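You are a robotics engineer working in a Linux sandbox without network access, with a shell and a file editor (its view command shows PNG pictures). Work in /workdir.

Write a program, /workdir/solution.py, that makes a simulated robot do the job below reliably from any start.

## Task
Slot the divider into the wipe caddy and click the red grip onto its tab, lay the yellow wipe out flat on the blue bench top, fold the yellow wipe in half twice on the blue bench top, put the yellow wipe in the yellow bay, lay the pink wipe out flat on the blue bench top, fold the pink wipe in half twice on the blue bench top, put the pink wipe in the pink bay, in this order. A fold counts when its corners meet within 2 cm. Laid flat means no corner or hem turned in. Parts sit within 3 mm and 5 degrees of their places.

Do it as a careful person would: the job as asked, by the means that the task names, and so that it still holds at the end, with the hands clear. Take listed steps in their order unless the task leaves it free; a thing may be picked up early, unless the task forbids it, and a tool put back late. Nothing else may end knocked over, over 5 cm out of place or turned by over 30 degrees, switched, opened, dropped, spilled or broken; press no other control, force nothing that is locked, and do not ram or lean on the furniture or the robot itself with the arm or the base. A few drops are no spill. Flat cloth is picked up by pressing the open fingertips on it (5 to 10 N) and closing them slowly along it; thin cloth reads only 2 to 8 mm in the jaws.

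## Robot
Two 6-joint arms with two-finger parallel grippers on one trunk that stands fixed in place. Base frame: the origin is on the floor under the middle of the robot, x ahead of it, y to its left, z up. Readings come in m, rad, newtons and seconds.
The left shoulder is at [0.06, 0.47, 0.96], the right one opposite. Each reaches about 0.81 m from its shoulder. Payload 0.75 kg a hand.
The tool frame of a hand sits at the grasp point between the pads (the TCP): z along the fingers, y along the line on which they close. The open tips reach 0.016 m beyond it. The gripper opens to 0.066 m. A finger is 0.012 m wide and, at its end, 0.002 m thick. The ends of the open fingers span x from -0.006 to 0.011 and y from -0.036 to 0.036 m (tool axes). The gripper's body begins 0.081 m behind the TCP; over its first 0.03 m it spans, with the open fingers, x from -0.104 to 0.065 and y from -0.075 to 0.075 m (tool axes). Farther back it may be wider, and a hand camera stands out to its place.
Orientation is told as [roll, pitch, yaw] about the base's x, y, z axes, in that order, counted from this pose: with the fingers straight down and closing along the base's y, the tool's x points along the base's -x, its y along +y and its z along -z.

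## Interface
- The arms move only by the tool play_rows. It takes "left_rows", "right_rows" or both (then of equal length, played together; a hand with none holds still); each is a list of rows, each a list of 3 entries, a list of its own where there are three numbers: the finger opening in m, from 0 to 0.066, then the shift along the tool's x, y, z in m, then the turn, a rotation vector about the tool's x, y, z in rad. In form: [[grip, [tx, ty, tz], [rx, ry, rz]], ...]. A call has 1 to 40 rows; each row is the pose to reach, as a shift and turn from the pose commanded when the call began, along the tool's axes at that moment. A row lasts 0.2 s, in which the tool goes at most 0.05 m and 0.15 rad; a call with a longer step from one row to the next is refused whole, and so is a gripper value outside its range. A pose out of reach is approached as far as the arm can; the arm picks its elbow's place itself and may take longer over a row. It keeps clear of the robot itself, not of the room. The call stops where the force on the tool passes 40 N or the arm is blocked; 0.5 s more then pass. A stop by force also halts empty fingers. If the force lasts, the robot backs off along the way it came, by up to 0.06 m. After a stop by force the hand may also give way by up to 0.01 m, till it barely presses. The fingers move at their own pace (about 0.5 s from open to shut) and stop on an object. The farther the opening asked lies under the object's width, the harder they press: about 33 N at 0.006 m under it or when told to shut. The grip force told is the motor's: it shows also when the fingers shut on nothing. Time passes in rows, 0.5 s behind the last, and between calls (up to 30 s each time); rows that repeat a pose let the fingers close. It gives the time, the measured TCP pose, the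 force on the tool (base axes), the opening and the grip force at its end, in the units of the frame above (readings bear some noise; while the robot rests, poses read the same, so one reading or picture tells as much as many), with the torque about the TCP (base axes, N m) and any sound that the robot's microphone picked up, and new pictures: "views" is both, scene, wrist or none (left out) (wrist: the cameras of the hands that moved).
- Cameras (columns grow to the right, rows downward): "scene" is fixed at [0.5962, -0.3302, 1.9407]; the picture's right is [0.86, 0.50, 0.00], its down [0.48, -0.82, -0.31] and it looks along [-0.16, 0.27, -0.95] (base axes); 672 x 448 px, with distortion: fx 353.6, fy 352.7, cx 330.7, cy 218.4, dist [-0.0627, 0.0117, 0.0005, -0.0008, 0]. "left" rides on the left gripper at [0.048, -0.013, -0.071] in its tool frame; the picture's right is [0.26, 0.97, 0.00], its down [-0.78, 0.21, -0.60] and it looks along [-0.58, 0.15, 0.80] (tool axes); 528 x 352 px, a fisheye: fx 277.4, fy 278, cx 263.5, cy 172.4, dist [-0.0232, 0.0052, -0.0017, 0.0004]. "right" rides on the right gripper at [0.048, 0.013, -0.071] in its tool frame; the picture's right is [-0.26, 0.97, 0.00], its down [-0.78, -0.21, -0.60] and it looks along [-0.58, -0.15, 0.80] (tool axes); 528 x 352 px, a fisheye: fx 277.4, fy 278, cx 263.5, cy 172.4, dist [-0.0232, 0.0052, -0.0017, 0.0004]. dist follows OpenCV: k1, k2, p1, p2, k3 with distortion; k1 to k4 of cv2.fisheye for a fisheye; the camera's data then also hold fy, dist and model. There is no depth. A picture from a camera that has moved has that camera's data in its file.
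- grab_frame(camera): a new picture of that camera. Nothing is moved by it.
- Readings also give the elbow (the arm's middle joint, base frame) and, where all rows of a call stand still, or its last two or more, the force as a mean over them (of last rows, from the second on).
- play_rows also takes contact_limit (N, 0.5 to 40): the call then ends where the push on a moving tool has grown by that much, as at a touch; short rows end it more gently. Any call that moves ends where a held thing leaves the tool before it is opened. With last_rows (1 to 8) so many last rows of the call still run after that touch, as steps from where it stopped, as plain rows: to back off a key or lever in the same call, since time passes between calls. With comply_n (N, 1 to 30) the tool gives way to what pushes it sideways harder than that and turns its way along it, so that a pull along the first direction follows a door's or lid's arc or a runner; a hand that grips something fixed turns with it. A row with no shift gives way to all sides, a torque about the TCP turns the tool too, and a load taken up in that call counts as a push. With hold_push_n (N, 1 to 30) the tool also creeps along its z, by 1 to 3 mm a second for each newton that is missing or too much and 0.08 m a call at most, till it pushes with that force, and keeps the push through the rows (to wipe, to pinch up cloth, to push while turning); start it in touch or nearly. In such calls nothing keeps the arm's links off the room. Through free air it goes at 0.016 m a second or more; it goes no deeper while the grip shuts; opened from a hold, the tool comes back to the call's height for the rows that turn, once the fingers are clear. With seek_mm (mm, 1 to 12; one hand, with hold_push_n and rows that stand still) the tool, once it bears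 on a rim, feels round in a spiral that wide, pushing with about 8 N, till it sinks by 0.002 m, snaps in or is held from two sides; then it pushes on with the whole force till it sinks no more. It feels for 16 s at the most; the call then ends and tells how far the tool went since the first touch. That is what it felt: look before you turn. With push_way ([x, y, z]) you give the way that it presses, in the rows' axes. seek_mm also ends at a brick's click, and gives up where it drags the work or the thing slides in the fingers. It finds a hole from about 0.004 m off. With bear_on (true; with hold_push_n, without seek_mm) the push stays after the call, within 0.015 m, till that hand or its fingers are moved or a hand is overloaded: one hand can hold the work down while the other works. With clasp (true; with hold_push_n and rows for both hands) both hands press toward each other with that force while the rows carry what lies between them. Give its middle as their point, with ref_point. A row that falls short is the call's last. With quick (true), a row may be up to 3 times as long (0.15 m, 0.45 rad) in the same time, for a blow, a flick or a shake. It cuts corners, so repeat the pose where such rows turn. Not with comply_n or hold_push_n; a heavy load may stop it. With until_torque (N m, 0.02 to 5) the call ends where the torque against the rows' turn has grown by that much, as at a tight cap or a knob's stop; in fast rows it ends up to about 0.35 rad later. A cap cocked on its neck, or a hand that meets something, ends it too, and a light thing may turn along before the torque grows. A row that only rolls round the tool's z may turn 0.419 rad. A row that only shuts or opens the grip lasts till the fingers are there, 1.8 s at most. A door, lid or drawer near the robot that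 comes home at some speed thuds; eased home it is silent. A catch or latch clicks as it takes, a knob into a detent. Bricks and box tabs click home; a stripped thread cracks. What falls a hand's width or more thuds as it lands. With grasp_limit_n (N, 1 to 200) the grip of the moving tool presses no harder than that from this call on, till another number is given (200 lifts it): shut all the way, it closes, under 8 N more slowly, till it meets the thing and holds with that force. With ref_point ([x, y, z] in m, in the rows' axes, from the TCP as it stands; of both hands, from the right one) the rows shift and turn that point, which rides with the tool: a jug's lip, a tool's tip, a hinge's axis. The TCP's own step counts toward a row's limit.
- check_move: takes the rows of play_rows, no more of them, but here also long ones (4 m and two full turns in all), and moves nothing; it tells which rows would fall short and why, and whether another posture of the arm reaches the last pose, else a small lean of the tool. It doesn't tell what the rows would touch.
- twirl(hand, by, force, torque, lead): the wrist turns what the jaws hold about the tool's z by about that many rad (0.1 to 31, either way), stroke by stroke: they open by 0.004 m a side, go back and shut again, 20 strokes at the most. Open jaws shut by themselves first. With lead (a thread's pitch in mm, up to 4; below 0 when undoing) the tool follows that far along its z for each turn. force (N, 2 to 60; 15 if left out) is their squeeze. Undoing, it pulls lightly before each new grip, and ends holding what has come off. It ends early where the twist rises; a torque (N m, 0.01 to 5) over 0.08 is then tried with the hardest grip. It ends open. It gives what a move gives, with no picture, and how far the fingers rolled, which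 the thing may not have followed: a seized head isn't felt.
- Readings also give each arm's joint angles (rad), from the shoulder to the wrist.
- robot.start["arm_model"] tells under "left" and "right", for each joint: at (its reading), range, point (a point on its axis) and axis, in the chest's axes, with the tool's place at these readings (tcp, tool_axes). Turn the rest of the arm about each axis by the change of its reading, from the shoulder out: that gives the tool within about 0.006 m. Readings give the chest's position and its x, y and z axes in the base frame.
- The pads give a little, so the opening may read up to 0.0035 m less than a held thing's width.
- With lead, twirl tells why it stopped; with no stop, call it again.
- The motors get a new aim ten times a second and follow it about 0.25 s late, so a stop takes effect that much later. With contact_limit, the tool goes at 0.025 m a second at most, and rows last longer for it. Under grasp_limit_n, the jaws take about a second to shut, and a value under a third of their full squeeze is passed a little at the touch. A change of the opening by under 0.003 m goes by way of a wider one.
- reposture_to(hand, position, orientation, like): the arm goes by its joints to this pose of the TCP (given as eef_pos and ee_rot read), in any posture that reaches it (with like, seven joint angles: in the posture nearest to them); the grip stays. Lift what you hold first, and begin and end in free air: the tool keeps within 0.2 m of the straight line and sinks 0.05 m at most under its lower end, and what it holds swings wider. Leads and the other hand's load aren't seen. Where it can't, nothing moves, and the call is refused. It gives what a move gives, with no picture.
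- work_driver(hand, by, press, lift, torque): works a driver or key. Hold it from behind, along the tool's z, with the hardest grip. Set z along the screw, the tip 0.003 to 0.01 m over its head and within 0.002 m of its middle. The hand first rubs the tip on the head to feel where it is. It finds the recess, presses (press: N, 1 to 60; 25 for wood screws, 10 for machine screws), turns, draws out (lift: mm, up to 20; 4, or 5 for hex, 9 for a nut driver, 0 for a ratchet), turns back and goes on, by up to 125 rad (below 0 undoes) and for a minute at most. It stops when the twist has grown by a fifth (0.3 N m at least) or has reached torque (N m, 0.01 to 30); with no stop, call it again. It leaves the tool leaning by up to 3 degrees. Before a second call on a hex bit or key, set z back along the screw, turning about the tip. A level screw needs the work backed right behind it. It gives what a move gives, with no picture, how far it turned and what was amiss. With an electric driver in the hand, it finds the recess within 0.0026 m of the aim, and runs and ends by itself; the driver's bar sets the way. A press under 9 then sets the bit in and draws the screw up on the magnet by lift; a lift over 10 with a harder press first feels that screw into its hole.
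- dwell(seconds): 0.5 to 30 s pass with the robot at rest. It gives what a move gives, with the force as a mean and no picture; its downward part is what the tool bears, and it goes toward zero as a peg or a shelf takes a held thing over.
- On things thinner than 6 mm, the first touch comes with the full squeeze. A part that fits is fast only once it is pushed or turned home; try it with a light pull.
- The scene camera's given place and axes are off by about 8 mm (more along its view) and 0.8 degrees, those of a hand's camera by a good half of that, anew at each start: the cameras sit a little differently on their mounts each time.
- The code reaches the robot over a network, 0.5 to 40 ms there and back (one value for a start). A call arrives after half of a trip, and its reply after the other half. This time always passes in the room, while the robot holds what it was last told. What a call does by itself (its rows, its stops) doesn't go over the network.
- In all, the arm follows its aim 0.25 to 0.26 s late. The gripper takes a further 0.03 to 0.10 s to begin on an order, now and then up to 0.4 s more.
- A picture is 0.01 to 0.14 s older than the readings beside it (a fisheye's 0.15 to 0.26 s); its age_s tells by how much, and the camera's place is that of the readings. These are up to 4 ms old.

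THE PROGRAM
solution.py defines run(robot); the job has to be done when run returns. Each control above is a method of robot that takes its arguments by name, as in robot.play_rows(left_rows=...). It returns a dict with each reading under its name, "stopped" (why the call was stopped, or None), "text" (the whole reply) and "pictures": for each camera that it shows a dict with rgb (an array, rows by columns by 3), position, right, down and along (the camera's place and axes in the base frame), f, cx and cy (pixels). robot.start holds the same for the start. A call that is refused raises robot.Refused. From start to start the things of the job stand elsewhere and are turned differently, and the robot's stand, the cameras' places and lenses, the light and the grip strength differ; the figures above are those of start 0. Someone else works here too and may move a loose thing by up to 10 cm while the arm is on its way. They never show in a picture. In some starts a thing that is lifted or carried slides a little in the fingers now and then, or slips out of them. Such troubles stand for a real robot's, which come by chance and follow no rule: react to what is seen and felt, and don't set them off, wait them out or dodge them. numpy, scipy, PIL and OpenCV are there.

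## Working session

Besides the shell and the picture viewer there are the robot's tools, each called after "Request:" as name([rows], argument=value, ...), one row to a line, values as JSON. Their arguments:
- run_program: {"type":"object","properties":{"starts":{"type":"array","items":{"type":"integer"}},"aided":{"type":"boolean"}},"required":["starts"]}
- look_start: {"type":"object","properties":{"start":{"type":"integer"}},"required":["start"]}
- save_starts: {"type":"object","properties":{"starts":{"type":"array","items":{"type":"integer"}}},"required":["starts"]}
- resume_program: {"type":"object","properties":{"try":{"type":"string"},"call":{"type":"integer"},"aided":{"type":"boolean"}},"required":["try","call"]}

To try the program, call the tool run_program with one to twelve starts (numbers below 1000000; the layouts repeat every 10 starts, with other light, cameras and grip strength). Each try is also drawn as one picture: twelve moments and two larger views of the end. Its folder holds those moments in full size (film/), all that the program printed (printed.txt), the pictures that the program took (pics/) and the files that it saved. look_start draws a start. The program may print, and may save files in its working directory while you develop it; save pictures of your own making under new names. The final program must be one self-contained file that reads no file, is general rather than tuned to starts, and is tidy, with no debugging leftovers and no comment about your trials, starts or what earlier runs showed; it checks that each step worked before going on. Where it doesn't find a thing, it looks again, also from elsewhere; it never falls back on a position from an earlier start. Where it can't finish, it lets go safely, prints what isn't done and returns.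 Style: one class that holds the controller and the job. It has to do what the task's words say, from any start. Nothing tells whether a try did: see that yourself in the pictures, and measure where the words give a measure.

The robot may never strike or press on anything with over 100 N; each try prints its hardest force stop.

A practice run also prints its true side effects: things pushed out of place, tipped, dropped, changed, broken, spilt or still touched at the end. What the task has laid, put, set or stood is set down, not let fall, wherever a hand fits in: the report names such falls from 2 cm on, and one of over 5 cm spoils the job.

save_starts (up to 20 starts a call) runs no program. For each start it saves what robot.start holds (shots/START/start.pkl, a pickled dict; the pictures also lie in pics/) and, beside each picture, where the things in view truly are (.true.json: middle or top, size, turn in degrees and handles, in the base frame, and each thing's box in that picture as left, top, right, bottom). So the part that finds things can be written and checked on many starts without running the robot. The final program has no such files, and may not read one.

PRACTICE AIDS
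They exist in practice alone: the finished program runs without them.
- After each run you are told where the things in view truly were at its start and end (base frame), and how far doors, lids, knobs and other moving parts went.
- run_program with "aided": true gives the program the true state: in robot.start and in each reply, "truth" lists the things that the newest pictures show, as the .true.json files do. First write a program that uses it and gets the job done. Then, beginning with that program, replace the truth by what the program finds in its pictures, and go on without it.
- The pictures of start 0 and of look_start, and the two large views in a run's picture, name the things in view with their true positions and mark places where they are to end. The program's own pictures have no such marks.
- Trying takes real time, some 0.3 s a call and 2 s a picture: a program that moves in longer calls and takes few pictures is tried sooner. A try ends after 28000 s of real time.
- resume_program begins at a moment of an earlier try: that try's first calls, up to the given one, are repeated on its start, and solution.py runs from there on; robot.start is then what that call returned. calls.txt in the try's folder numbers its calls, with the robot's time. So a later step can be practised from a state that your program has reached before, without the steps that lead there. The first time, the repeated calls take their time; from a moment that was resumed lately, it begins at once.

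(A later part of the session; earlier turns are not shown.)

```bash
cd /workdir; cat dev/const.py dev/geo.py dev/vis.py dev/shape.py
```

```text
"""Fits a divider and its grip into a wipe caddy, then spreads, folds and stows two wipes.

The arms first calibrate themselves on the bench and the caddy. From then on all poses are
true poses in the base frame, in metres and radians.
"""
from types import SimpleNamespace

import cv2
import numpy as np
from scipy import ndimage
from scipy.optimize import least_squares
from scipy.spatial.transform import Rotation

HANDS = ("left", "right")
SIDE = {"left": 1, "right": -1}
OTHER = {"left": "right", "right": "left"}
UP = np.array([0.0, 0.0, 1.0])
DOWN = np.diag([-1.0, 1.0, -1.0])

# The arms. Joints: base, shoulder, elbow, forearm roll, wrist, tool roll.
REACH_MARGIN = 0.016
SAG = np.array([0.0, 0.015, 0.010, 0.0, 0.001, 0.0])
STICTION = np.array([0.003, 0.009, 0.008, 0.0015, 0.002, 0.004])
STIFFNESS = np.array([250.0, 250.0, 250.0, 80.0, 80.0, 50.0])
OPEN = 0.066
TIP = 0.016
# Straight edges of a finger (tool axes, y from its pad): one end, the other end, the way out.
FINGER_EDGES = np.array([[[-0.0021, 0.0, TIP], [-0.0146, 0.0034, -0.019], [-1, -1, 0]],
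                         [[0.0075, 0.0, TIP], [-0.0021, 0.0, TIP], [0, -1, 1]],
                         [[0.0075, 0.0022, TIP], [0.0116, 0.0108, -0.004], [1, 1, 0]]])
# Balls that cover a gripper (tool axes): x, y, z and radius.
HAND_BALLS = np.array([[0.002, -0.01, 0.0, 0.011], [0.002, 0.01, 0.0, 0.011], [0, -0.015, -0.024, 0.018],
                       [0, 0.015, -0.024, 0.018], [0, -0.03, -0.055, 0.025], [0, 0.03, -0.055, 0.025],
                       [0, -0.05, -0.09, 0.032], [0, 0.05, -0.09, 0.032], [-0.08, 0, -0.105, 0.034],
                       [0.042, 0, -0.085, 0.034], [0, 0, -0.145, 0.045], [0, 0, -0.2, 0.045]])
PLATFORM_X, PLATFORM_Z = 0.16, 0.83

# The things. The caddy's own x runs from the yellow bay to the pink one.
BENCH_Z = 0.74
BENCH_SIZE = (0.59, 1.29)
CADDY_SIZE = (0.40, 0.20)
CADDY_FLOOR = BENCH_Z + 0.004
CADDY_RIM = BENCH_Z + 0.04
LABEL_SIZE = (0.05, 0.13)
LABEL_X = {"yellow": -0.07, "pink": 0.13}
BAY_X = {"yellow": -0.10, "pink": 0.10}
GRIP_SIZE = (0.05, 0.018, 0.022)
GRIP_TOP = BENCH_Z + 0.08
TRAY_SIZE = (0.24, 0.19)
TRAY_RIM = BENCH_Z + 0.025
WIPE = 0.29
WIPE_THICKNESS = 0.0022
PINCH_GAP, PINCH_DEPTH = 0.011, 0.016
PINCH_PUSH = 7.0

# The level map onto which pictures are drawn: its corner, its cells and their size.
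MAP_CORNER = np.array([0.05, -0.80])
MAP_SHAPE = (450, 850)
CELL = 0.002


class Trouble(Exception):
    """A step could not be done."""


# ---------------------------------------------------------------- geometry

def unit(v):
    v = np.asarray(v, float)
    return v / max(np.linalg.norm(v), 1e-12)


def wrap(angle, period=2 * np.pi):
    return (angle + period / 2) % period - period / 2


def heading(v):
    return float(np.arctan2(v[1], v[0]))


def way(angle):
    return np.array([np.cos(angle), np.sin(angle), 0.0])


def at(xy, z):
    return np.array([xy[0], xy[1], z], float)


def between(rows, steps):
    """Rows of a table at fractional indices."""
    return np.stack([np.interp(steps, np.arange(len(rows)), column) for column in np.transpose(rows)], -1)


def turn(vector):
    return cv2.Rodrigues(np.asarray(vector, float))[0]


def turn_of(matrix):
    return Rotation.from_matrix(matrix).as_rotvec()


def rot_z(a):
    c, s = np.cos(a), np.sin(a)
    return np.array([[c, -s, 0], [s, c, 0], [0, 0, 1.0]])


def rot_y(a):
    c, s = np.cos(a), np.sin(a)
    return np.array([[c, 0, s], [0, 1.0, 0], [-s, 0, c]])


def attitude(yaw, lean=0.0, toward=None):
    """Tool axes: turned by yaw, the fingertips leaning from straight down toward a heading."""
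    toward = yaw if toward is None else toward
    return turn(lean * way(toward - np.pi / 2)) @ rot_z(yaw) @ DOWN


def from_rpy(angles):
    return Rotation.from_euler("xyz", angles).as_matrix() @ DOWN


def to_rpy(axes):
    return Rotation.from_matrix(axes @ DOWN).as_euler("xyz")


def camera_of(picture):
    """A picture's place and axes (columns: right, down, along)."""
    axes = np.column_stack([picture["right"], picture["down"], picture["along"]])
    u, _, vt = np.linalg.svd(axes)
    return np.array(picture["position"], float), u @ vt


def to_pixels(lens, local):
    """Pixels of points that are given in the camera's own axes."""
    local = np.asarray(local, float)
    x, y, z = local[..., 0], local[..., 1], local[..., 2]
    k = lens["dist"]
    if lens["model"] == "fisheye":
        r = np.hypot(x, y) + 1e-12
        t = np.arctan2(r, z)
        t2 = np.minimum(t * t, 2.5)
        scale = t * (1 + t2 * (k[0] + t2 * (k[1] + t2 * (k[2] + t2 * k[3])))) / r
        u, v = x * scale, y * scale
    else:
        z = np.maximum(z, 1e-6)
        x, y = x / z, y / z
        r2 = np.minimum(x * x + y * y, 2.5)
        scale = 1 + r2 * (k[0] + r2 * (k[1] + r2 * k[4]))
        u = x * scale + 2 * k[2] * x * y + k[3] * (r2 + 2 * x * x)
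        v = y * scale + k[2] * (r2 + 2 * y * y) + 2 * k[3] * x * y
    return np.stack([lens["f"] * u + lens["cx"], lens["fy"] * v + lens["cy"]], -1)


def to_rays(lens, pixels):
    """Unit rays of pixels, in the camera's own axes."""
    pixels = np.asarray(pixels, float)
    flat = pixels.reshape(-1, 2)
    k = np.asarray(lens["dist"], float)
    if lens["model"] == "fisheye":
        xy = (flat - [lens["cx"], lens["cy"]]) / [lens["f"], lens["fy"]]
        r = np.linalg.norm(xy, axis=1) + 1e-12
        t = r.copy()
        for _ in range(6):
            t2 = t * t
            t = r / (1 + t2 * (k[0] + t2 * (k[1] + t2 * (k[2] + t2 * k[3]))))
        rays = np.column_stack([xy * (np.sin(t) / r)[:, None], np.cos(t)])
    else:
        matrix = np.array([[lens["f"], 0, lens["cx"]], [0, lens["fy"], lens["cy"]], [0, 0, 1.0]])
        xy = cv2.undistortPoints(flat[:, None], matrix, k)[:, 0]
        rays = np.column_stack([xy, np.ones(len(xy))])
        rays /= np.linalg.norm(rays, axis=1, keepdims=True)
    return rays.reshape(pixels.shape[:-1] + (3,))


# ---------------------------------------------------------------- pictures

def make_view(picture):
    """A picture with its camera pose and its colours, balanced on the blue of the bench."""
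    rgb = cv2.GaussianBlur(picture["rgb"].astype(np.float32), (0, 0), 0.6) + 4.0
    u, v = np.log(rgb[..., 0] / rgb[..., 1]), np.log(rgb[..., 2] / rgb[..., 1])
    light = rgb.max(2)
    bench = (v - u > 0.3) & (v - u < 0.95) & (u < -0.08) & (v > 0.1) & (light > 80)
    if bench.sum() > 1500:
        u -= np.clip(np.median(u[bench]) + 0.29, -0.12, 0.12)
        v -= np.clip(np.median(v[bench]) - 0.25, -0.12, 0.12)
    place, axes = camera_of(picture)
    lit = light > 45
    return SimpleNamespace(
        lens=picture, place=place, axes=axes, rgb=rgb, light=light, u=u, v=v,
        blue=lit & (v - u > 0.3) & (u < -0.1) & (v > 0.08),
        yellow=lit & (v < -0.3) & (u > -0.15) & (u < 0.45),
        pink=lit & (u > 0.2) & (v > -0.06) & (v > 0.5 * u - 0.36),
        red=lit & (u > 0.6) & (v < 0.5 * u - 0.36))


def project(view, points):
    return to_pixels(view.lens, (np.asarray(points, float) - view.place) @ view.axes)


def rays(view, pixels):
    return to_rays(view.lens, pixels) @ view.axes.T


def on_plane(view, pixels, z):
    """Where the rays of these pixels meet the level z."""
    d = rays(view, pixels)
    return view.place + d * ((z - view.place[2]) / np.minimum(d[..., 2], -1e-3))[..., None]


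def sample(image, pixels):
    pixels = np.asarray(pixels, np.float32)
    flat = pixels.reshape(-1, 2)
    values = ndimage.map_coordinates(np.asarray(image, np.float32), [flat[:, 1], flat[:, 0]], order=1)
    return values.reshape(pixels.shape[:-1])


def in_frame(view, pixels, margin=4):
    rows, columns = view.light.shape
    u, v = pixels[..., 0], pixels[..., 1]
    return (u > margin) & (u < columns - 1 - margin) & (v > margin) & (v < rows - 1 - margin)


def rectangle(centre, length, width, yaw=0.0):
    """Corners, counter-clockwise, of a level rectangle."""
    signs = np.array([[-1, -1, 0], [1, -1, 0], [1, 1, 0], [-1, 1, 0]])
    return np.asarray(centre, float) + (signs * [length / 2, width / 2, 0]) @ rot_z(yaw).T


def outline(corners, spacing):
    """Points along a polygon, with the direction of the side and the way out at each."""
    points, alongs, outs = [], [], []
    middle = np.mean(corners, 0)
    for a, b in zip(corners, np.roll(corners, -1, 0)):
        count = max(3, int(np.linalg.norm(b - a) / spacing))
        along = unit(b - a)
        out = (a - middle) - along * ((a - middle) @ along)
        points += [a + (b - a) * t for t in (np.arange(count) + 1) / (count + 1)]
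        alongs += [along] * count
        outs += [unit(out)] * count
    return np.array(points), np.array(alongs), np.array(outs)


def find_edges(view, field, inner, outer, points, alongs, outs, reach):
    """Looks across a modelled edge for the place where field falls from inner to outer pixels.

    Gives the indices of the points for which one was found, and its pixel for each."""
    pixels = project(view, points)
    tangent = project(view, points + 0.001 * alongs) - pixels
    normal = tangent[:, ::-1] * [1, -1] / (np.linalg.norm(tangent, axis=1, keepdims=True) + 1e-9)
    normal *= np.sign(np.sum(normal * (project(view, points + 0.001 * outs) - pixels), 1))[:, None]
    steps = np.arange(-reach - 3, reach + 3.1, 0.5)
    line = pixels[:, None] + steps[None, :, None] * normal[:, None]
    values = sample(field, line)
    fall = values[:, 4:-8] - values[:, 8:-4]
    fits = (sample(inner, line[:, :-12]) > 0.5) & (sample(outer, line[:, 12:]) > 0.5) & in_frame(view, line[:, 6:-6])
    best = np.argmax(np.where(fits, fall, -1) * (1 - 0.4 * np.abs(steps[6:-6]) / reach), 1)
    found = np.flatnonzero(fits[np.arange(len(best)), best] & (best > 0) & (best < fall.shape[1] - 1)
                           & ((points - view.place) @ view.axes[:, 2] > 0))
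    left, mid, right = (fall[found, best[found] + k] for k in (-1, 0, 1))
    shift = np.clip((right - left) / (2 * np.maximum(2 * mid - left - right, 1e-6)), -2, 2)
    return found, pixels[found] + (steps[6:-6][best[found]] + 0.5 * shift)[:, None] * normal[found]


def line_misfit(view, place, seen, points, alongs):
    """How many pixels the rays that were seen pass beside their modelled lines."""
    normals = np.cross(points - place, alongs)
    return view.lens["f"] * np.sum(seen * normals, 1) / np.linalg.norm(normals, axis=1)


def map_points(cells, z=BENCH_Z):
    """Base points of map cells (row, column)."""
    xy = MAP_CORNER + np.asarray(cells, float) * CELL
    return np.concatenate([xy, np.full(xy.shape[:-1] + (1,), z)], -1)


def map_cells(points):
    return (np.asarray(points, float)[..., :2] - MAP_CORNER) / CELL


def map_at(image, points):
    return sample(image, map_cells(points)[..., ::-1])


def to_map(view, image, z=BENCH_Z):
    """An image of the view as it lies on the level z, seen from straight above."""
    pixels = project(view, map_points(np.moveaxis(np.indices(MAP_SHAPE), 0, -1), z)).astype(np.float32)
    drawn = cv2.remap(np.asarray(image, np.float32), pixels, None, cv2.INTER_LINEAR)
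    return drawn > 0.5 if image.dtype == bool else drawn


def map_polygon(corners):
    mask = np.zeros(MAP_SHAPE, np.uint8)
    cv2.fillPoly(mask, [np.int32(np.round(map_cells(corners)[:, ::-1]))], 1)
    return mask > 0


def blobs(mask, least):
    """The connected parts of a mask that have at least so many cells, the largest first."""
    _, labels, stats, _ = cv2.connectedComponentsWithStats(np.uint8(mask))
    sizes = stats[1:, cv2.CC_STAT_AREA]
    return [labels == k + 1 for k in np.argsort(-sizes) if sizes[k] >= least]


def disc(radius):
    return cv2.getStructuringElement(cv2.MORPH_ELLIPSE, (2 * radius + 1, 2 * radius + 1))


def grown(mask, radius):
    return cv2.dilate(np.uint8(mask), disc(radius)) > 0


def shrunk(mask, radius):
    return cv2.erode(np.uint8(mask), disc(radius)) > 0


def box_of(points):
    """Middle, length, width and heading of the smallest level rectangle round the points."""
    middle, (a, b), angle = cv2.minAreaRect(np.float32(points[:, :2] * 1000))
    yaw = np.radians(angle) + (0 if a >= b else np.pi / 2)
    return at(np.array(middle) / 1000, points[:, 2].mean()), max(a, b) / 1000, min(a, b) / 1000, wrap(yaw, np.pi)


def pale_of(view, least=100):
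    return (view.light > least) & ~view.blue & ~view.yellow & ~view.pink & ~view.red


# ---------------------------------------------------------------- the bench and the caddy

def find_caddy(view):
    """The caddy's x, y and heading from its two labels, or None."""
    pale = to_map(view, pale_of(view), CADDY_FLOOR)
    labels = {}
    for colour in LABEL_X:
        labels[colour] = []
        for blob in blobs(shrunk(grown(to_map(view, getattr(view, colour), CADDY_FLOOR), 4), 4), 700):
            middle, length, width, _ = box_of(map_points(np.argwhere(blob)))
            if abs(length - LABEL_SIZE[1]) < 0.02 and abs(width - LABEL_SIZE[0]) < 0.015 \
                    and pale[grown(blob, 6) & ~grown(blob, 3)].mean() > 0.7:
                labels[colour].append(middle)
    for yellow in labels["yellow"]:
        for pink in labels["pink"]:
            if abs(np.linalg.norm(pink - yellow) - (LABEL_X["pink"] - LABEL_X["yellow"])) < 0.015:
                return np.r_[(yellow - LABEL_X["yellow"] * unit(pink - yellow))[:2], heading(pink - yellow)]
    return None


def best_rectangle(score, size, yaws, pivot):
    """The x, y and heading of the rectangle of that size with the best mean score on the map, and that mean."""
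    cells = tuple(int(round(side / CELL)) for side in size[::-1])
    best = None
    for yaw in yaws:
        warp = cv2.getRotationMatrix2D(tuple(pivot[::-1]), -np.degrees(yaw), 1.0)
        turned = cv2.warpAffine(np.float32(score), warp, score.shape[::-1])
        _, top, _, where = cv2.minMaxLoc(cv2.boxFilter(turned, -1, cells, borderType=cv2.BORDER_CONSTANT))
        if best is None or top > best[1]:
            best = np.r_[map_points((cv2.invertAffineTransform(warp) @ [*where, 1])[::-1])[:2], yaw], top
    return best


def find_bench(view):
    """The bench top's x, y and heading: the rectangle that covers the blue best."""
    blue = to_map(view, view.blue)
    score = np.where(blue, 1.0, -0.3) * to_map(view, np.ones_like(view.blue))
    return best_rectangle(score, BENCH_SIZE, np.radians(np.arange(-20, 21)), np.argwhere(blobs(blue, 1)[0]).mean(0))[0]


def find_trays(view, bench, caddy):
    """The x, y and heading of each wash tray that is in view, by its shade."""
    z = (BENCH_Z + TRAY_RIM) / 2
    free = map_polygon(outline_of(bench, BENCH_SIZE)) & ~map_polygon(outline_of(caddy, np.add(CADDY_SIZE, 0.04)))
    blue = to_map(view, view.blue, z) | ~free
    cloth = to_map(view, view.yellow | view.pink, z)
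    trays = {}
    for shade, mask in (("white", pale_of(view)), ("black", view.light < 0.5 * np.median(view.light[view.blue]))):
        mask = grown(shrunk(to_map(view, mask, z) & free & ~grown(cloth, 2), 2), 2)
        found = blobs(mask, 800)
        if found:
            score = np.where(mask, 1.0, -1.0 * (blue & ~cloth))
            pose, cover = best_rectangle(score, np.add(TRAY_SIZE, 0.006), np.radians(np.arange(-90, 90, 2)),
                                         np.argwhere(found[0]).mean(0))
            if cover > 0.15:
                trays[shade] = pose
    return trays


def outside(pose, size, points):
    """How far points lie outside the outline of a thing."""
    own = (np.asarray(points, float) - at(pose, 0)) @ rot_z(pose[2])
    return np.linalg.norm(np.maximum(np.abs(own[..., :2]) - np.divide(size, 2), 0), axis=-1)


def outline_of(pose, size):
    return rectangle(at(pose, BENCH_Z), size[0], size[1], pose[2])


def placed(pose, points):
    """Points of a thing's own frame in the base frame; pose is x, y and heading."""
    return np.asarray(points, float) @ rot_z(pose[2]).T + at(pose, 0)


def furniture_edges(view, caddy, bench, reach, bench_too=True):
    """Edges of the labels, the caddy's rim and the bench in a view.

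    Gives the rays (camera axes), their model lines (own frames) and which belong to the caddy."""
    r, g, b = np.moveaxis(view.rgb, 2, 0)
    pale = pale_of(view)
    groups = [(g - b, view.yellow, pale, True, rectangle([LABEL_X["yellow"], 0, CADDY_FLOOR], *LABEL_SIZE), 0.007),
              (r - g, view.pink, pale, True, rectangle([LABEL_X["pink"], 0, CADDY_FLOOR], *LABEL_SIZE), 0.007),
              (r - b, pale, view.blue, True, rectangle([0, 0, CADDY_RIM], *CADDY_SIZE), 0.012),
              (b - r, view.blue, pale_of(view, 70), False, rectangle([0, 0, BENCH_Z], *BENCH_SIZE), 0.02)]
    parts = []
    for k, (field, inner, outer, on_caddy, corners, spacing) in enumerate(groups if bench_too else groups[:3]):
        pose = caddy if on_caddy else bench
        own, own_alongs, own_outs = outline(corners, spacing)
        points, alongs, outs = placed(pose, own), own_alongs @ rot_z(pose[2]).T, own_outs @ rot_z(pose[2]).T
        found, pixels = find_edges(view, field, inner, outer, points, alongs, outs, reach)
        skyline = (np.sum((points - view.place) * outs, 1)[found] > 0.01) | (k < 2)
        found, pixels = found[skyline], pixels[skyline]
        parts.append((to_rays(view.lens, pixels), own[found], own_alongs[found], np.full(len(found), on_caddy)))
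    return [np.concatenate(part) for part in zip(*parts)]


def furniture_misfit(view, place, axes, caddy, bench, edges):
    seen, own, own_alongs, on_caddy = edges
    points = np.where(on_caddy[:, None], placed(caddy, own), placed(bench, own))
    alongs = np.where(on_caddy[:, None], own_alongs @ rot_z(caddy[2]).T, own_alongs @ rot_z(bench[2]).T)
    return line_misfit(view, place, seen @ axes.T, points, alongs)


def best_turn(view, caddy, bench):
    """The small turn of a camera under which the bench and the labels show their colours best."""
    probes = []
    for mask, pose, corners, step in (
            (view.yellow, caddy, rectangle([LABEL_X["yellow"], 0, CADDY_FLOOR], *LABEL_SIZE), 0.006),
            (view.pink, caddy, rectangle([LABEL_X["pink"], 0, CADDY_FLOOR], *LABEL_SIZE), 0.006),
            (view.blue, bench, rectangle([0, 0, BENCH_Z], *BENCH_SIZE), 0.025)):
        points, _, outs = outline(corners, 2 * step)
        soft = cv2.GaussianBlur(np.float32(mask), (0, 0), 2)
        probes += [(soft, placed(pose, points + side * step * outs) - view.place, -side) for side in (-1, 1)]

    def score(vector):
        axes = view.axes @ turn(vector)
        return sum(sign * sample(soft, to_pixels(view.lens, points @ axes)).sum() for soft, points, sign in probes)

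    best = np.zeros(3)
    for step, count in ((0.025, 4), (0.01, 2)):
        steps = np.arange(-count, count + 1) * step
        best = max((best + [a, b, c] for a in steps for b in steps for c in steps), key=score)
    return turn(best)


def finger_edges(view, mount, reach):
    """Edges of the fully open fingers: the rays (camera axes) and their model lines (tool axes)."""
    lines = []
    for side in (-1, 1):
        for a, b, out in FINGER_EDGES * [1, side, 1]:
            for t in np.linspace(0.12, 0.88, 8):
                lines.append((a + (b - a) * t + [0, side * OPEN / 2, 0], unit(b - a), unit(out)))
    points, alongs, outs = np.moveaxis(np.array(lines), 1, 0)
    in_hand = SimpleNamespace(lens=view.lens, light=view.light, place=mount[0], axes=mount[1])
    found, pixels = find_edges(in_hand, -view.light, view.light < 85, view.light > 95, points, alongs, outs, reach)
    return to_rays(view.lens, pixels), points[found], alongs[found]


# ---------------------------------------------------------------- the shape of a wipe

def border_of(mask):
    """Evenly spaced points, counter-clockwise, round the largest part of a map mask."""
    cells = max(cv2.findContours(np.uint8(mask), cv2.RETR_EXTERNAL, cv2.CHAIN_APPROX_NONE)[0], key=len)[:, 0, ::-1]
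    points = ndimage.gaussian_filter1d(map_points(np.vstack([cells, cells[:1]])), 1.0, axis=0, mode="wrap")
    run = np.r_[0, np.cumsum(np.linalg.norm(np.diff(points, axis=0), axis=1))]
    points = between(points, np.interp(np.arange(0, run[-1], CELL), run, np.arange(len(run))))
    return points if np.cross(points, np.roll(points, -1, 0))[:, 2].sum() > 0 else points[::-1]


def tips_of(mask, arm=14):
    """The pointed places of an outline, counter-clockwise: each with its point, way out and angle."""
    border = border_of(mask)
    back, ahead = (np.roll(border, side * arm, 0) - np.roll(border, side * 3, 0) for side in (1, -1))
    angles = np.arctan2(np.cross(ahead, back)[:, 2], np.sum(ahead * back, 1)) % (2 * np.pi)
    chords = np.linalg.norm(np.roll(border, arm, 0) - np.roll(border, -arm, 0), axis=1) + (angles > np.pi)
    return [SimpleNamespace(point=border[k], index=k, angle=angles[k], out=heading(-unit(back[k]) - unit(ahead[k])))
            for k in np.flatnonzero((chords == ndimage.minimum_filter1d(chords, arm + 1, mode="wrap")) & (angles < 2.5))]


def quad_of(mask):
    """The four-sided figure that fits an outline best, or None.

    Its corners run counter-clockwise from the near right one. gaps tells how far the outline
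    stays from each corner, and bends how far it strays from the side that begins there."""
    border = border_of(mask)
    middle, length, width, yaw = box_of(border)
    corners = rectangle(middle, length, width, yaw)
    corners = np.roll(corners, -np.argmin(corners[:, 0] + corners[:, 1]), 0)
    for _ in range(3):
        sides = np.roll(corners, -1, 0) - corners
        lengths = np.linalg.norm(sides, axis=1)
        along = np.einsum("nkc,kc->nk", border[:, None] - corners, sides) / lengths
        off = np.abs(np.cross(border[:, None] - corners, sides)[..., 2]) / lengths
        owned = (np.argmin(off, 1)[:, None] == np.arange(4)) & (along > 0.028) & (along < lengths - 0.028)
        if owned.sum(0).min() < 15:
            return None
        lines = [cv2.fitLine(np.float32(border[own, :2]), cv2.DIST_L1, 0, 1e-4, 1e-3)[:, 0] for own in owned.T]
        lines = np.array([[dy, -dx, dx * y - dy * x] for dx, dy, x, y in lines], float)
        meets = np.cross(np.roll(lines, 1, 0), lines)
        if np.abs(meets[:, 2]).min() < 0.5:
            return None
        corners = np.c_[meets[:, :2] / meets[:, 2:], border[:4, 2]]
    return SimpleNamespace(corners=corners, sides=np.linalg.norm(np.roll(corners, -1, 0) - corners, axis=1),
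                           gaps=np.linalg.norm(border[:, None] - corners, axis=2).min(0), bends=np.where(owned, off, 0).max(0),
                           outs=[heading(unit(corners[k] - corners[k - 1]) + unit(corners[k] - corners[k - 3])) for k in range(4)])
```

```bash
cd /workdir; cat dev/core.py
```

```text
class WipeJob:
    """The controller of both arms, and the job."""

    def __init__(self, robot):
        self.robot = robot
        self.reply = start = robot.start
        points = {hand: np.array(start["arm_model"][hand]["point"]) for hand in HANDS}
        self.shoulder = {hand: start["chest position"] + points[hand][1] for hand in HANDS}
        chain = np.vstack([points["left"][[1, 3, 5]], start["arm_model"]["left"]["tcp"]])
        self.links = np.linalg.norm(np.diff(chain, axis=0), axis=1)
        self.offset = {hand: np.zeros(6) for hand in HANDS}
        self.lag = {hand: SAG.copy() for hand in HANDS}
        self.goal = {hand: self.read_joints(hand) for hand in HANDS}
        self.grip = {hand: OPEN for hand in HANDS}
        self.push = {hand: 0.0 for hand in HANDS}
        self.mount = {}
        for hand in HANDS:
            position, axes = self.read_pose(hand)
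            place, camera = camera_of(start["pictures"][hand])
            self.mount[hand] = axes.T @ (place - position), axes.T @ camera
        self.scene_pose = camera_of(start["pictures"]["scene"])
        self.caddy = self.bench = self.site = self.colour = None
        self.trays = {}

    # ------------------------------------------------------------ kinematics

    def joints(self, hand, position, axes):
        """Joint angles for a tool pose; a pose out of reach gives the nearest that is not."""
        upper, fore, tool = self.links
        wrist = position - tool * axes[:, 2] - self.shoulder[hand]
        span = min(np.linalg.norm(wrist), upper + fore - 0.003)
        slope = np.arctan2(np.hypot(wrist[0], wrist[1]), wrist[2])
        lift = slope - np.arccos((upper ** 2 + span ** 2 - fore ** 2) / (2 * upper * span))
        forearm = slope + np.arccos((fore ** 2 + span ** 2 - upper ** 2) / (2 * fore * span))
        m = (rot_z(heading(wrist)) @ rot_y(forearm)).T @ axes
        roll = wrap(np.arctan2(m[1, 2], m[0, 2]), np.pi) if abs(m[1, 2]) > 1e-9 else 0.0
        m = rot_z(-roll) @ m
        return np.array([heading(wrist), lift, forearm - lift, roll, np.arctan2(m[0, 2], m[2, 2]),
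                         np.arctan2(m[1, 0], m[1, 1])])

    def forward(self, hand, q):
        upper, fore, tool = self.links
        forearm = rot_z(q[0]) @ rot_y(q[1] + q[2])
        axes = forearm @ rot_z(q[3]) @ rot_y(q[4]) @ rot_z(q[5])
        elbow = self.shoulder[hand] + upper * (rot_z(q[0]) @ rot_y(q[1]))[:, 2]
        return elbow + fore * forearm[:, 2] + tool * axes[:, 2], axes

    def reaches(self, hand, position, axes, margin=REACH_MARGIN):
        span = np.linalg.norm(position - self.links[2] * axes[:, 2] - self.shoulder[hand])
        if not 0.14 < span < self.links[0] + self.links[1] - margin:
            return False
        q = self.joints(hand, position, axes)
        return -1.5 < q[1] < 1.38 and abs(q[3]) < min(1.45, 0.01 + 4 * abs(q[4])) and -1.7 < q[4] < 2.05 and abs(q[5]) < 2.9

    def read_pose(self, hand):
        return np.array(self.reply[hand + "_eef_pos"]), from_rpy(self.reply[hand + "_ee_rot"])

    def read_joints(self, hand):
        q = self.joints(hand, *self.read_pose(hand))
        wrist = np.array(self.reply[hand + "_joint angles"][4:]) * [-SIDE[hand], 1, -SIDE[hand]]
        return q if np.abs(q[3:] - wrist).max() < 0.01 else np.r_[q[:3], wrist]

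    def pose(self, hand):
        """Where the tool truly is."""
        return self.forward(hand, self.read_joints(hand) + self.offset[hand])

    def target(self, hand):
        """Where the tool was last sent."""
        return self.forward(hand, self.goal[hand])

    def command(self, hand, state):
        """The pose to command for a state: the joints' goal, their lag and a downward push."""
        goal, lag, push = state[:6], state[6:12], state[12]
        strain = np.zeros(6)
        if push:
            heights = [self.forward(hand, goal + step)[0][2] for step in np.vstack([np.zeros(6), 1e-5 * np.eye(6)])]
            strain = -push * (np.array(heights[1:]) - heights[0]) / 1e-5 / STIFFNESS
        return self.forward(hand, goal - self.offset[hand] - lag + strain)

    def aim(self, hand):
        """The pose that the robot holds as commanded."""
        return self.command(hand, np.r_[self.goal[hand], self.lag[hand], self.push[hand]])

    def opening(self, hand):
        return self.reply[hand + "_opening"]

    def bearing(self, hand, point):
        return heading(point - self.shoulder[hand])

    def tip(self, hand):
        """Where the fingertips were last sent."""
        position, axes = self.target(hand)
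        return position + TIP * axes[:, 2]

    def yaw(self, hand):
        """The tool's turn about the upright, were it not leaning."""
        axes = self.target(hand)[1]
        tilt = np.cross(axes[:, 2], -UP)
        return heading(turn(unit(tilt) * np.arccos(np.clip(-axes[2, 2], -1, 1))) @ -axes[:, 0])

    def stance(self, hand, tip, yaw, level=False, least=0.0):
        """The most upright pose with the fingertips at a point, or None; level keeps both equally high."""
        toward = self.bearing(hand, tip)
        if level:
            toward = yaw + np.pi * (np.cos(yaw - toward) < 0)
        for lean in np.arange(least, 0.85 if level else 1.6, 0.02):
            axes = attitude(yaw, lean, toward)
            if self.reaches(hand, tip - TIP * axes[:, 2], axes):
                return tip - TIP * axes[:, 2], axes
        return None

    def balls(self, hand, pose):
        """Middles and radii of balls that cover the gripper and the forearm."""
        q = self.joints(hand, *pose)
        forearm = (rot_z(q[0]) @ rot_y(q[1] + q[2]))[:, 2]
        middles = pose[0] + HAND_BALLS[:, :3] @ pose[1].T
        return np.vstack([middles, middles[-1] - np.outer([0.06, 0.12, 0.18], forearm)]), np.r_[HAND_BALLS[:, 3], [0.04] * 3]

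    def boxes(self):
        """What stands in the hands' way: x, y and heading, size and top of each."""
        return [(np.array([PLATFORM_X - 1, 0, 0]), (2, 2), PLATFORM_Z), (self.caddy, CADDY_SIZE, CADDY_RIM),
                (self.caddy, (GRIP_SIZE[1], GRIP_SIZE[0]), GRIP_TOP)] + [(pose, TRAY_SIZE, TRAY_RIM) for pose in self.trays.values()]

    def clearance(self, poses):
        """How much room there is between the two arms, and between them and the things round them."""
        balls = [self.balls(hand, pose) for hand, pose in poses.items()]
        middles, radii = map(np.concatenate, zip(*balls))
        room = min(np.min(np.hypot(outside(pose, size, middles), np.maximum(middles[:, 2] - top, 0)) - radii)
                   for pose, size, top in self.boxes())
        if len(balls) == 2:
            (a, ra), (b, rb) = balls
            room = min(room, np.min(np.linalg.norm(a[:, None] - b, axis=2) - ra[:, None] - rb))
        return room

    # ------------------------------------------------------------ moving

    def lag_for(self, lag, motion):
        """The lag of the soft joints after they have been driven the given way."""
        low, high = SAG - STICTION, SAG + STICTION
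        return np.where(motion > 0.0007, np.clip(lag, low - 0.012, low),
                        np.where(motion < -0.0007, np.clip(lag, high, high + 0.012), lag))

    def play(self, paths, grips=None, pushes=None, hold=0, **options):
        """Runs the hands through equally long lists of joint angles. Gives why it stopped, or None.

        grips and pushes give a hand's opening and downward force, for all rows or for each."""
        count = len(next(iter(paths.values())))
        states = {}
        for hand, path in paths.items():
            openings = np.broadcast_to((grips or {}).get(hand, self.grip[hand]), count)
            forces = np.broadcast_to((pushes or {}).get(hand, 0.0), count)
            states[hand] = [np.r_[self.goal[hand], self.lag[hand], self.push[hand], self.grip[hand]]]
            for goal, force, opening in zip(path, forces, openings):
                last = states[hand][-1]
                states[hand].append(np.r_[goal, self.lag_for(last[6:12], goal - last[:6]), force, opening])
        steps = [0.0]
        for k in range(count):
            ends = [[self.command(hand, states[hand][k + i]) for i in (0, 1)] for hand in paths]
            parts = int(max(max(np.linalg.norm(b[0] - a[0]) / 0.046, np.linalg.norm(turn_of(a[1].T @ b[1])) / 0.14)
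                            for a, b in ends)) + 1
            steps += [k + (i + 1) / parts for i in range(parts)]
        steps += [count] * hold
        for first in range(0, len(steps) - 1, 40):
            part = steps[first:first + 41]
            for hand in paths:
                origin, axes = self.aim(hand)
                rows = options[hand + "_rows"] = []
                for state in between(states[hand], part[1:]):
                    position, turned = self.command(hand, state)
                    rows.append([float(state[13]), (axes.T @ (position - origin)).tolist(),
                                 turn_of(axes.T @ turned).tolist()])
            self.reply = self.robot.play_rows(**options)
            for hand in paths:
                self.take_up(hand, between(states[hand], np.linspace(part[0], part[-1], 200)))
            if self.reply["stopped"]:
                break
        return self.reply["stopped"]

    def take_up(self, hand, states):
        """Notes which command stands after a call that was to run through these states."""
        stopped, state = self.reply["stopped"], states[-1]
        if stopped:
            here = self.read_pose(hand)[0]
            state = min(states, key=lambda state: np.linalg.norm(self.command(hand, state)[0] - here))
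            if "row's line" not in stopped:
                state = np.r_[self.read_joints(hand) + self.offset[hand], np.zeros(7), state[13]]
        self.goal[hand], self.lag[hand], self.push[hand], self.grip[hand] = state[:6], state[6:12], state[12], state[13]

    def glide(self, routes, speed=0.17, **options):
        """Moves the hands together along straight lines through equally long lists of poses."""
        poses = {hand: [self.target(hand)] + list(route) for hand, route in routes.items()}
        paths = {hand: [] for hand in routes}
        for leg in range(len(next(iter(routes.values())))):
            legs = {hand: (p[leg], p[leg + 1][0] - p[leg][0], turn_of(p[leg][1].T @ p[leg + 1][1]))
                    for hand, p in poses.items()}
            count = int(np.ceil(max(max(np.linalg.norm(shift) / (0.2 * speed), np.linalg.norm(spin) / 0.11, 1)
                                    for _, shift, spin in legs.values()) - 0.01))
            for hand, ((position, axes), shift, spin) in legs.items():
                paths[hand] += [self.joints(hand, position + shift * t, axes @ turn(spin * t))
                                for t in np.arange(1, count + 1) / count]
        return self.play(paths, **options)

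    def move(self, hand, position, axes=None, grip=None, **options):
        axes = self.target(hand)[1] if axes is None else axes
        grips = None if grip is None else {hand: grip}
        return self.glide({hand: [(np.asarray(position, float), axes)]}, grips=grips, **options)

    def shift(self, hand, by, **options):
        return self.move(hand, self.target(hand)[0] + by, **options)

    def swing(self, poses, floor=None, **options):
        """Moves the hands to their poses by their joints; between its ends the way stays above floor."""
        def raised(hand, q, lowest):
            position, axes = self.forward(hand, q)
            arm = self.joints(hand, at(position, max(position[2], lowest)), axes)[:3]
            return np.r_[arm, q[3], q[4] + (q[1:3] - arm[1:3]).sum() * np.cos(q[3]), q[5]]

        ends = {hand: (self.goal[hand], self.joints(hand, *pose)) for hand, pose in poses.items()}
        count = int(max(np.abs((b - a) / [0.06, 0.08, 0.08, 0.12, 0.12, 0.12]).max() for a, b in ends.values())) + 1
        paths = {}
        for hand, (a, b) in ends.items():
            lowest = min(self.target(hand)[0][2], poses[hand][0][2]) if floor is None else floor
            paths[hand] = [raised(hand, q, lowest) for q in np.linspace(a, b, count + 1)] + [b]
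        return self.play(paths, **options)

    def carry(self, routes, speed=0.15, lean=0.0, **options):
        """Takes the fingertips together through equally long lists of (x, y, z, yaw), leaning as needed."""
        marks = {hand: np.vstack([np.r_[self.tip(hand), self.yaw(hand)], route]) for hand, route in routes.items()}
        for hand, table in marks.items():
            bearings = np.array([self.bearing(hand, mark[:3]) for mark in table])
            table[:, 3] = bearings + wrap(table[:, 3] - bearings)
        legs = np.max([np.maximum(np.linalg.norm(np.diff(table[:, :3], axis=0), axis=1) / (0.2 * speed),
                                  np.abs(np.diff(table[:, 3])) / 0.12) for table in marks.values()], 0)
        counts = np.maximum(np.ceil(legs - 0.01), 1)
        steps = np.concatenate([k + np.arange(1, count + 1) / count for k, count in enumerate(counts)])
        paths = {}
        for hand, table in marks.items():
            poses = [self.stance(hand, mark[:3], mark[3], least=lean) for mark in between(table, np.r_[0, steps])]
            if any(pose is None for pose in poses):
                raise Trouble("the %s hand cannot reach" % hand)
            rest = turn_of(self.target(hand)[1] @ poses[0][1].T)
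            paths[hand] = []
            for k, (position, axes) in enumerate(poses[1:]):
                eased = turn(rest * max(0, 1 - (k + 1) / 10)) @ axes
                paths[hand].append(self.joints(hand, position + TIP * (axes - eased)[:, 2], eased))
        return self.play(paths, **options)

    def set_grip(self, grips, rows=1, hold=0, **options):
        """Takes the fingers evenly to these openings, over so many rows."""
        return self.play({hand: [self.goal[hand]] * rows for hand in grips}, hold=hold, grips={
            hand: np.linspace(self.grip[hand], end, rows + 1)[1:] for hand, end in grips.items()},
            pushes=dict(self.push), **options)

    def settle(self, hands, within=0.0007, tries=4):
        """Works the soft joints, in free air, until the tools are where they were sent."""
        for _ in range(tries):
            paths = {}
            for hand in hands:
                (position, axes), (wanted, wanted_axes) = self.pose(hand), self.target(hand)
                if np.linalg.norm(position - wanted) + 0.1 * np.linalg.norm(turn_of(axes.T @ wanted_axes)) < 2 * within:
                    continue
                error = self.goal[hand] - self.offset[hand] - self.read_joints(hand)
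                lag = self.lag[hand] - np.clip(error, -0.04, 0.04)
                lag = np.where(error > 0, np.minimum(lag, SAG - STICTION - error * 0), np.maximum(lag, SAG + STICTION))
                lag = np.where(np.abs(error) > within * np.array([1.2, 1.2, 1.5, 2.5, 2.5, 4]), lag, self.lag[hand])
                self.goal[hand], paths[hand] = self.goal[hand], lag
            if not paths:
                return
            self.trim(paths)

    def trim(self, lags):
        rows = {}
        for hand, lag in lags.items():
            origin, axes = self.aim(hand)
            self.lag[hand] = lag
            position, turned = self.aim(hand)
            rows[hand + "_rows"] = [[self.grip[hand], (axes.T @ (position - origin)).tolist(),
                                     turn_of(axes.T @ turned).tolist()]] * 2
        self.reply = self.robot.play_rows(**rows)

    def anchor(self, hand):
        """Makes the robot's command equal to the tracked one again; only in free air."""
        position, axes = self.aim(hand)
        try:
            self.reply = self.robot.reposture_to(hand=hand, position=position.tolist(), orientation=to_rpy(axes).tolist())
        except self.robot.Refused:
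            self.goal[hand] = self.read_joints(hand) + self.offset[hand]

    def park_pose(self, hand):
        return self.shoulder[hand] + [0.19, 0.08 * SIDE[hand], 0.08], attitude(0.4 * SIDE[hand])

    def park(self, hands=HANDS):
        self.swing({hand: self.park_pose(hand) for hand in hands})

    # ------------------------------------------------------------ looking

    def look(self, camera):
        """A new view with the calibrated pose of its camera; a hand should have come to rest."""
        view = make_view(self.robot.grab_frame(camera=camera)["pictures"][camera])
        if camera == "scene":
            view.place, view.axes = self.scene_pose
        else:
            view.joints = self.read_joints(camera)
            view.place, view.axes = self.camera_pose(camera, view.joints, self.offset[camera], self.mount[camera])
        return view

    def camera_pose(self, hand, q, offset, mount):
        position, axes = self.forward(hand, q + offset)
        return position + axes @ mount[0], axes @ mount[1]

    def survey(self):
        """Finds the bench and the caddy in the scene picture."""
        for _ in range(3):
            self.park()
            view = self.look("scene")
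            self.caddy = find_caddy(view)
            if self.caddy is not None:
                self.bench = find_bench(view)
                return view
            self.reply = self.robot.dwell(seconds=2)
        raise Trouble("the caddy was not found")

    def calibration_poses(self, hand):
        """Varied poses from which a hand sees the labels and the edges of the bench."""
        if hand == "right":
            spots = [(-0.10, 0.0, 0.21, 0.0, 0.0), (-0.02, -0.08, 0.15, 1.3, 0.0), (-0.14, -0.04, 0.12, 0.3, 0.3),
                     (-0.03, 0.08, 0.15, -1.3, 0.1), (-0.10, 0.22, 0.17, -0.7, 0.5)]
        else:
            spots = [(-0.10, 0.25, 0.21, -0.9, 0.2), (-0.13, 0.16, 0.14, -0.4, 0.5), (0.02, 0.30, 0.15, -1.7, 0.3),
                     (-0.12, 0.42, 0.24, -1.1, 0.0)]
        for x, y, height, yaw, lean in spots:
            position = placed(self.caddy, [x, y, BENCH_Z + height])
            for more in np.arange(0, 0.8, 0.05):
                axes = attitude(self.caddy[2] + yaw, lean + more, self.bearing(hand, position))
                if self.reaches(hand, position, axes, 0.02):
                    yield position, axes
                    break

    def calibrate(self, scene):
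        """Fits the joint offsets, the cameras' mounts and the furniture's place to pictures of it."""
        first = dict(self.mount), self.scene_pose, np.r_[self.caddy, self.bench]
        arm_spread = [0.03, 0.012, 0.012, 0.08, 0.04, 0.06] + [0.004] * 3 + [0.008] * 3
        spread = np.array(arm_spread * 2 + [0.008] * 3 + [0.012] * 3 + [0.05] * 6)
        shots = [("scene", scene)]

        def unpack(x):
            arms = {hand: (part[:6], (first[0][hand][0] + part[6:9], turn(part[9:]) @ first[0][hand][1]))
                    for hand, part in zip(HANDS, (x[:12], x[12:24]))}
            return arms, (first[1][0] + x[24:27], turn(x[27:30]) @ first[1][1]), first[2] + x[30:]

        def misfit(x, scale):
            arms, scene_pose, furniture = unpack(x)
            errors = []
            for camera, view in shots:
                pose = scene_pose if camera == "scene" else self.camera_pose(camera, view.joints, *arms[camera])
                errors.append(furniture_misfit(view, *pose, furniture[:3], furniture[3:], view.edges)
                              * (3 if camera == "scene" else 1))
                if camera != "scene":
                    (place, axes), (seen, points, alongs) = arms[camera][1], view.fingers
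                    errors.append(line_misfit(view, place, seen @ axes.T, points, alongs))
            errors = np.concatenate(errors) / scale
            return np.r_[0.3 * np.sign(errors) * np.sqrt(np.log1p(errors ** 2)), x / spread]

        def refit(x, views, rounds):
            for reach, scale in rounds:
                for camera, view in views:
                    view.edges = furniture_edges(view, self.caddy, self.bench, reach)
                    if camera != "scene":
                        view.fingers = finger_edges(view, self.mount[camera], 18 if reach > 10 else reach)
                x = least_squares(misfit, x, args=(scale,), x_scale=spread, max_nfev=6).x
                arms, self.scene_pose, furniture = unpack(x)
                self.caddy, self.bench = furniture[:3], furniture[3:]
                for hand in HANDS:
                    self.goal[hand] = self.goal[hand] + arms[hand][0] - self.offset[hand]
                    self.offset[hand], self.mount[hand] = arms[hand]
                for camera, view in shots:
                    view.place, view.axes = self.scene_pose if camera == "scene" \
                        else self.camera_pose(camera, view.joints, *arms[camera])
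            return x

        x = refit(np.zeros(36), shots, ((6, 6), (3, 2)))
        for hand in HANDS[::-1]:
            for pose in self.calibration_poses(hand):
                self.swing({hand: pose}, hold=2)
                view = self.look(hand)
                view.axes = view.axes @ best_turn(view, self.caddy, self.bench)
                shots.append((hand, view))
                x = refit(x, shots[-1:], ((14, 4), (5, 1.5)))
            self.park([hand])
        refit(x, shots, ((5, 1.5), (3, 1.0)))
        return shots
```

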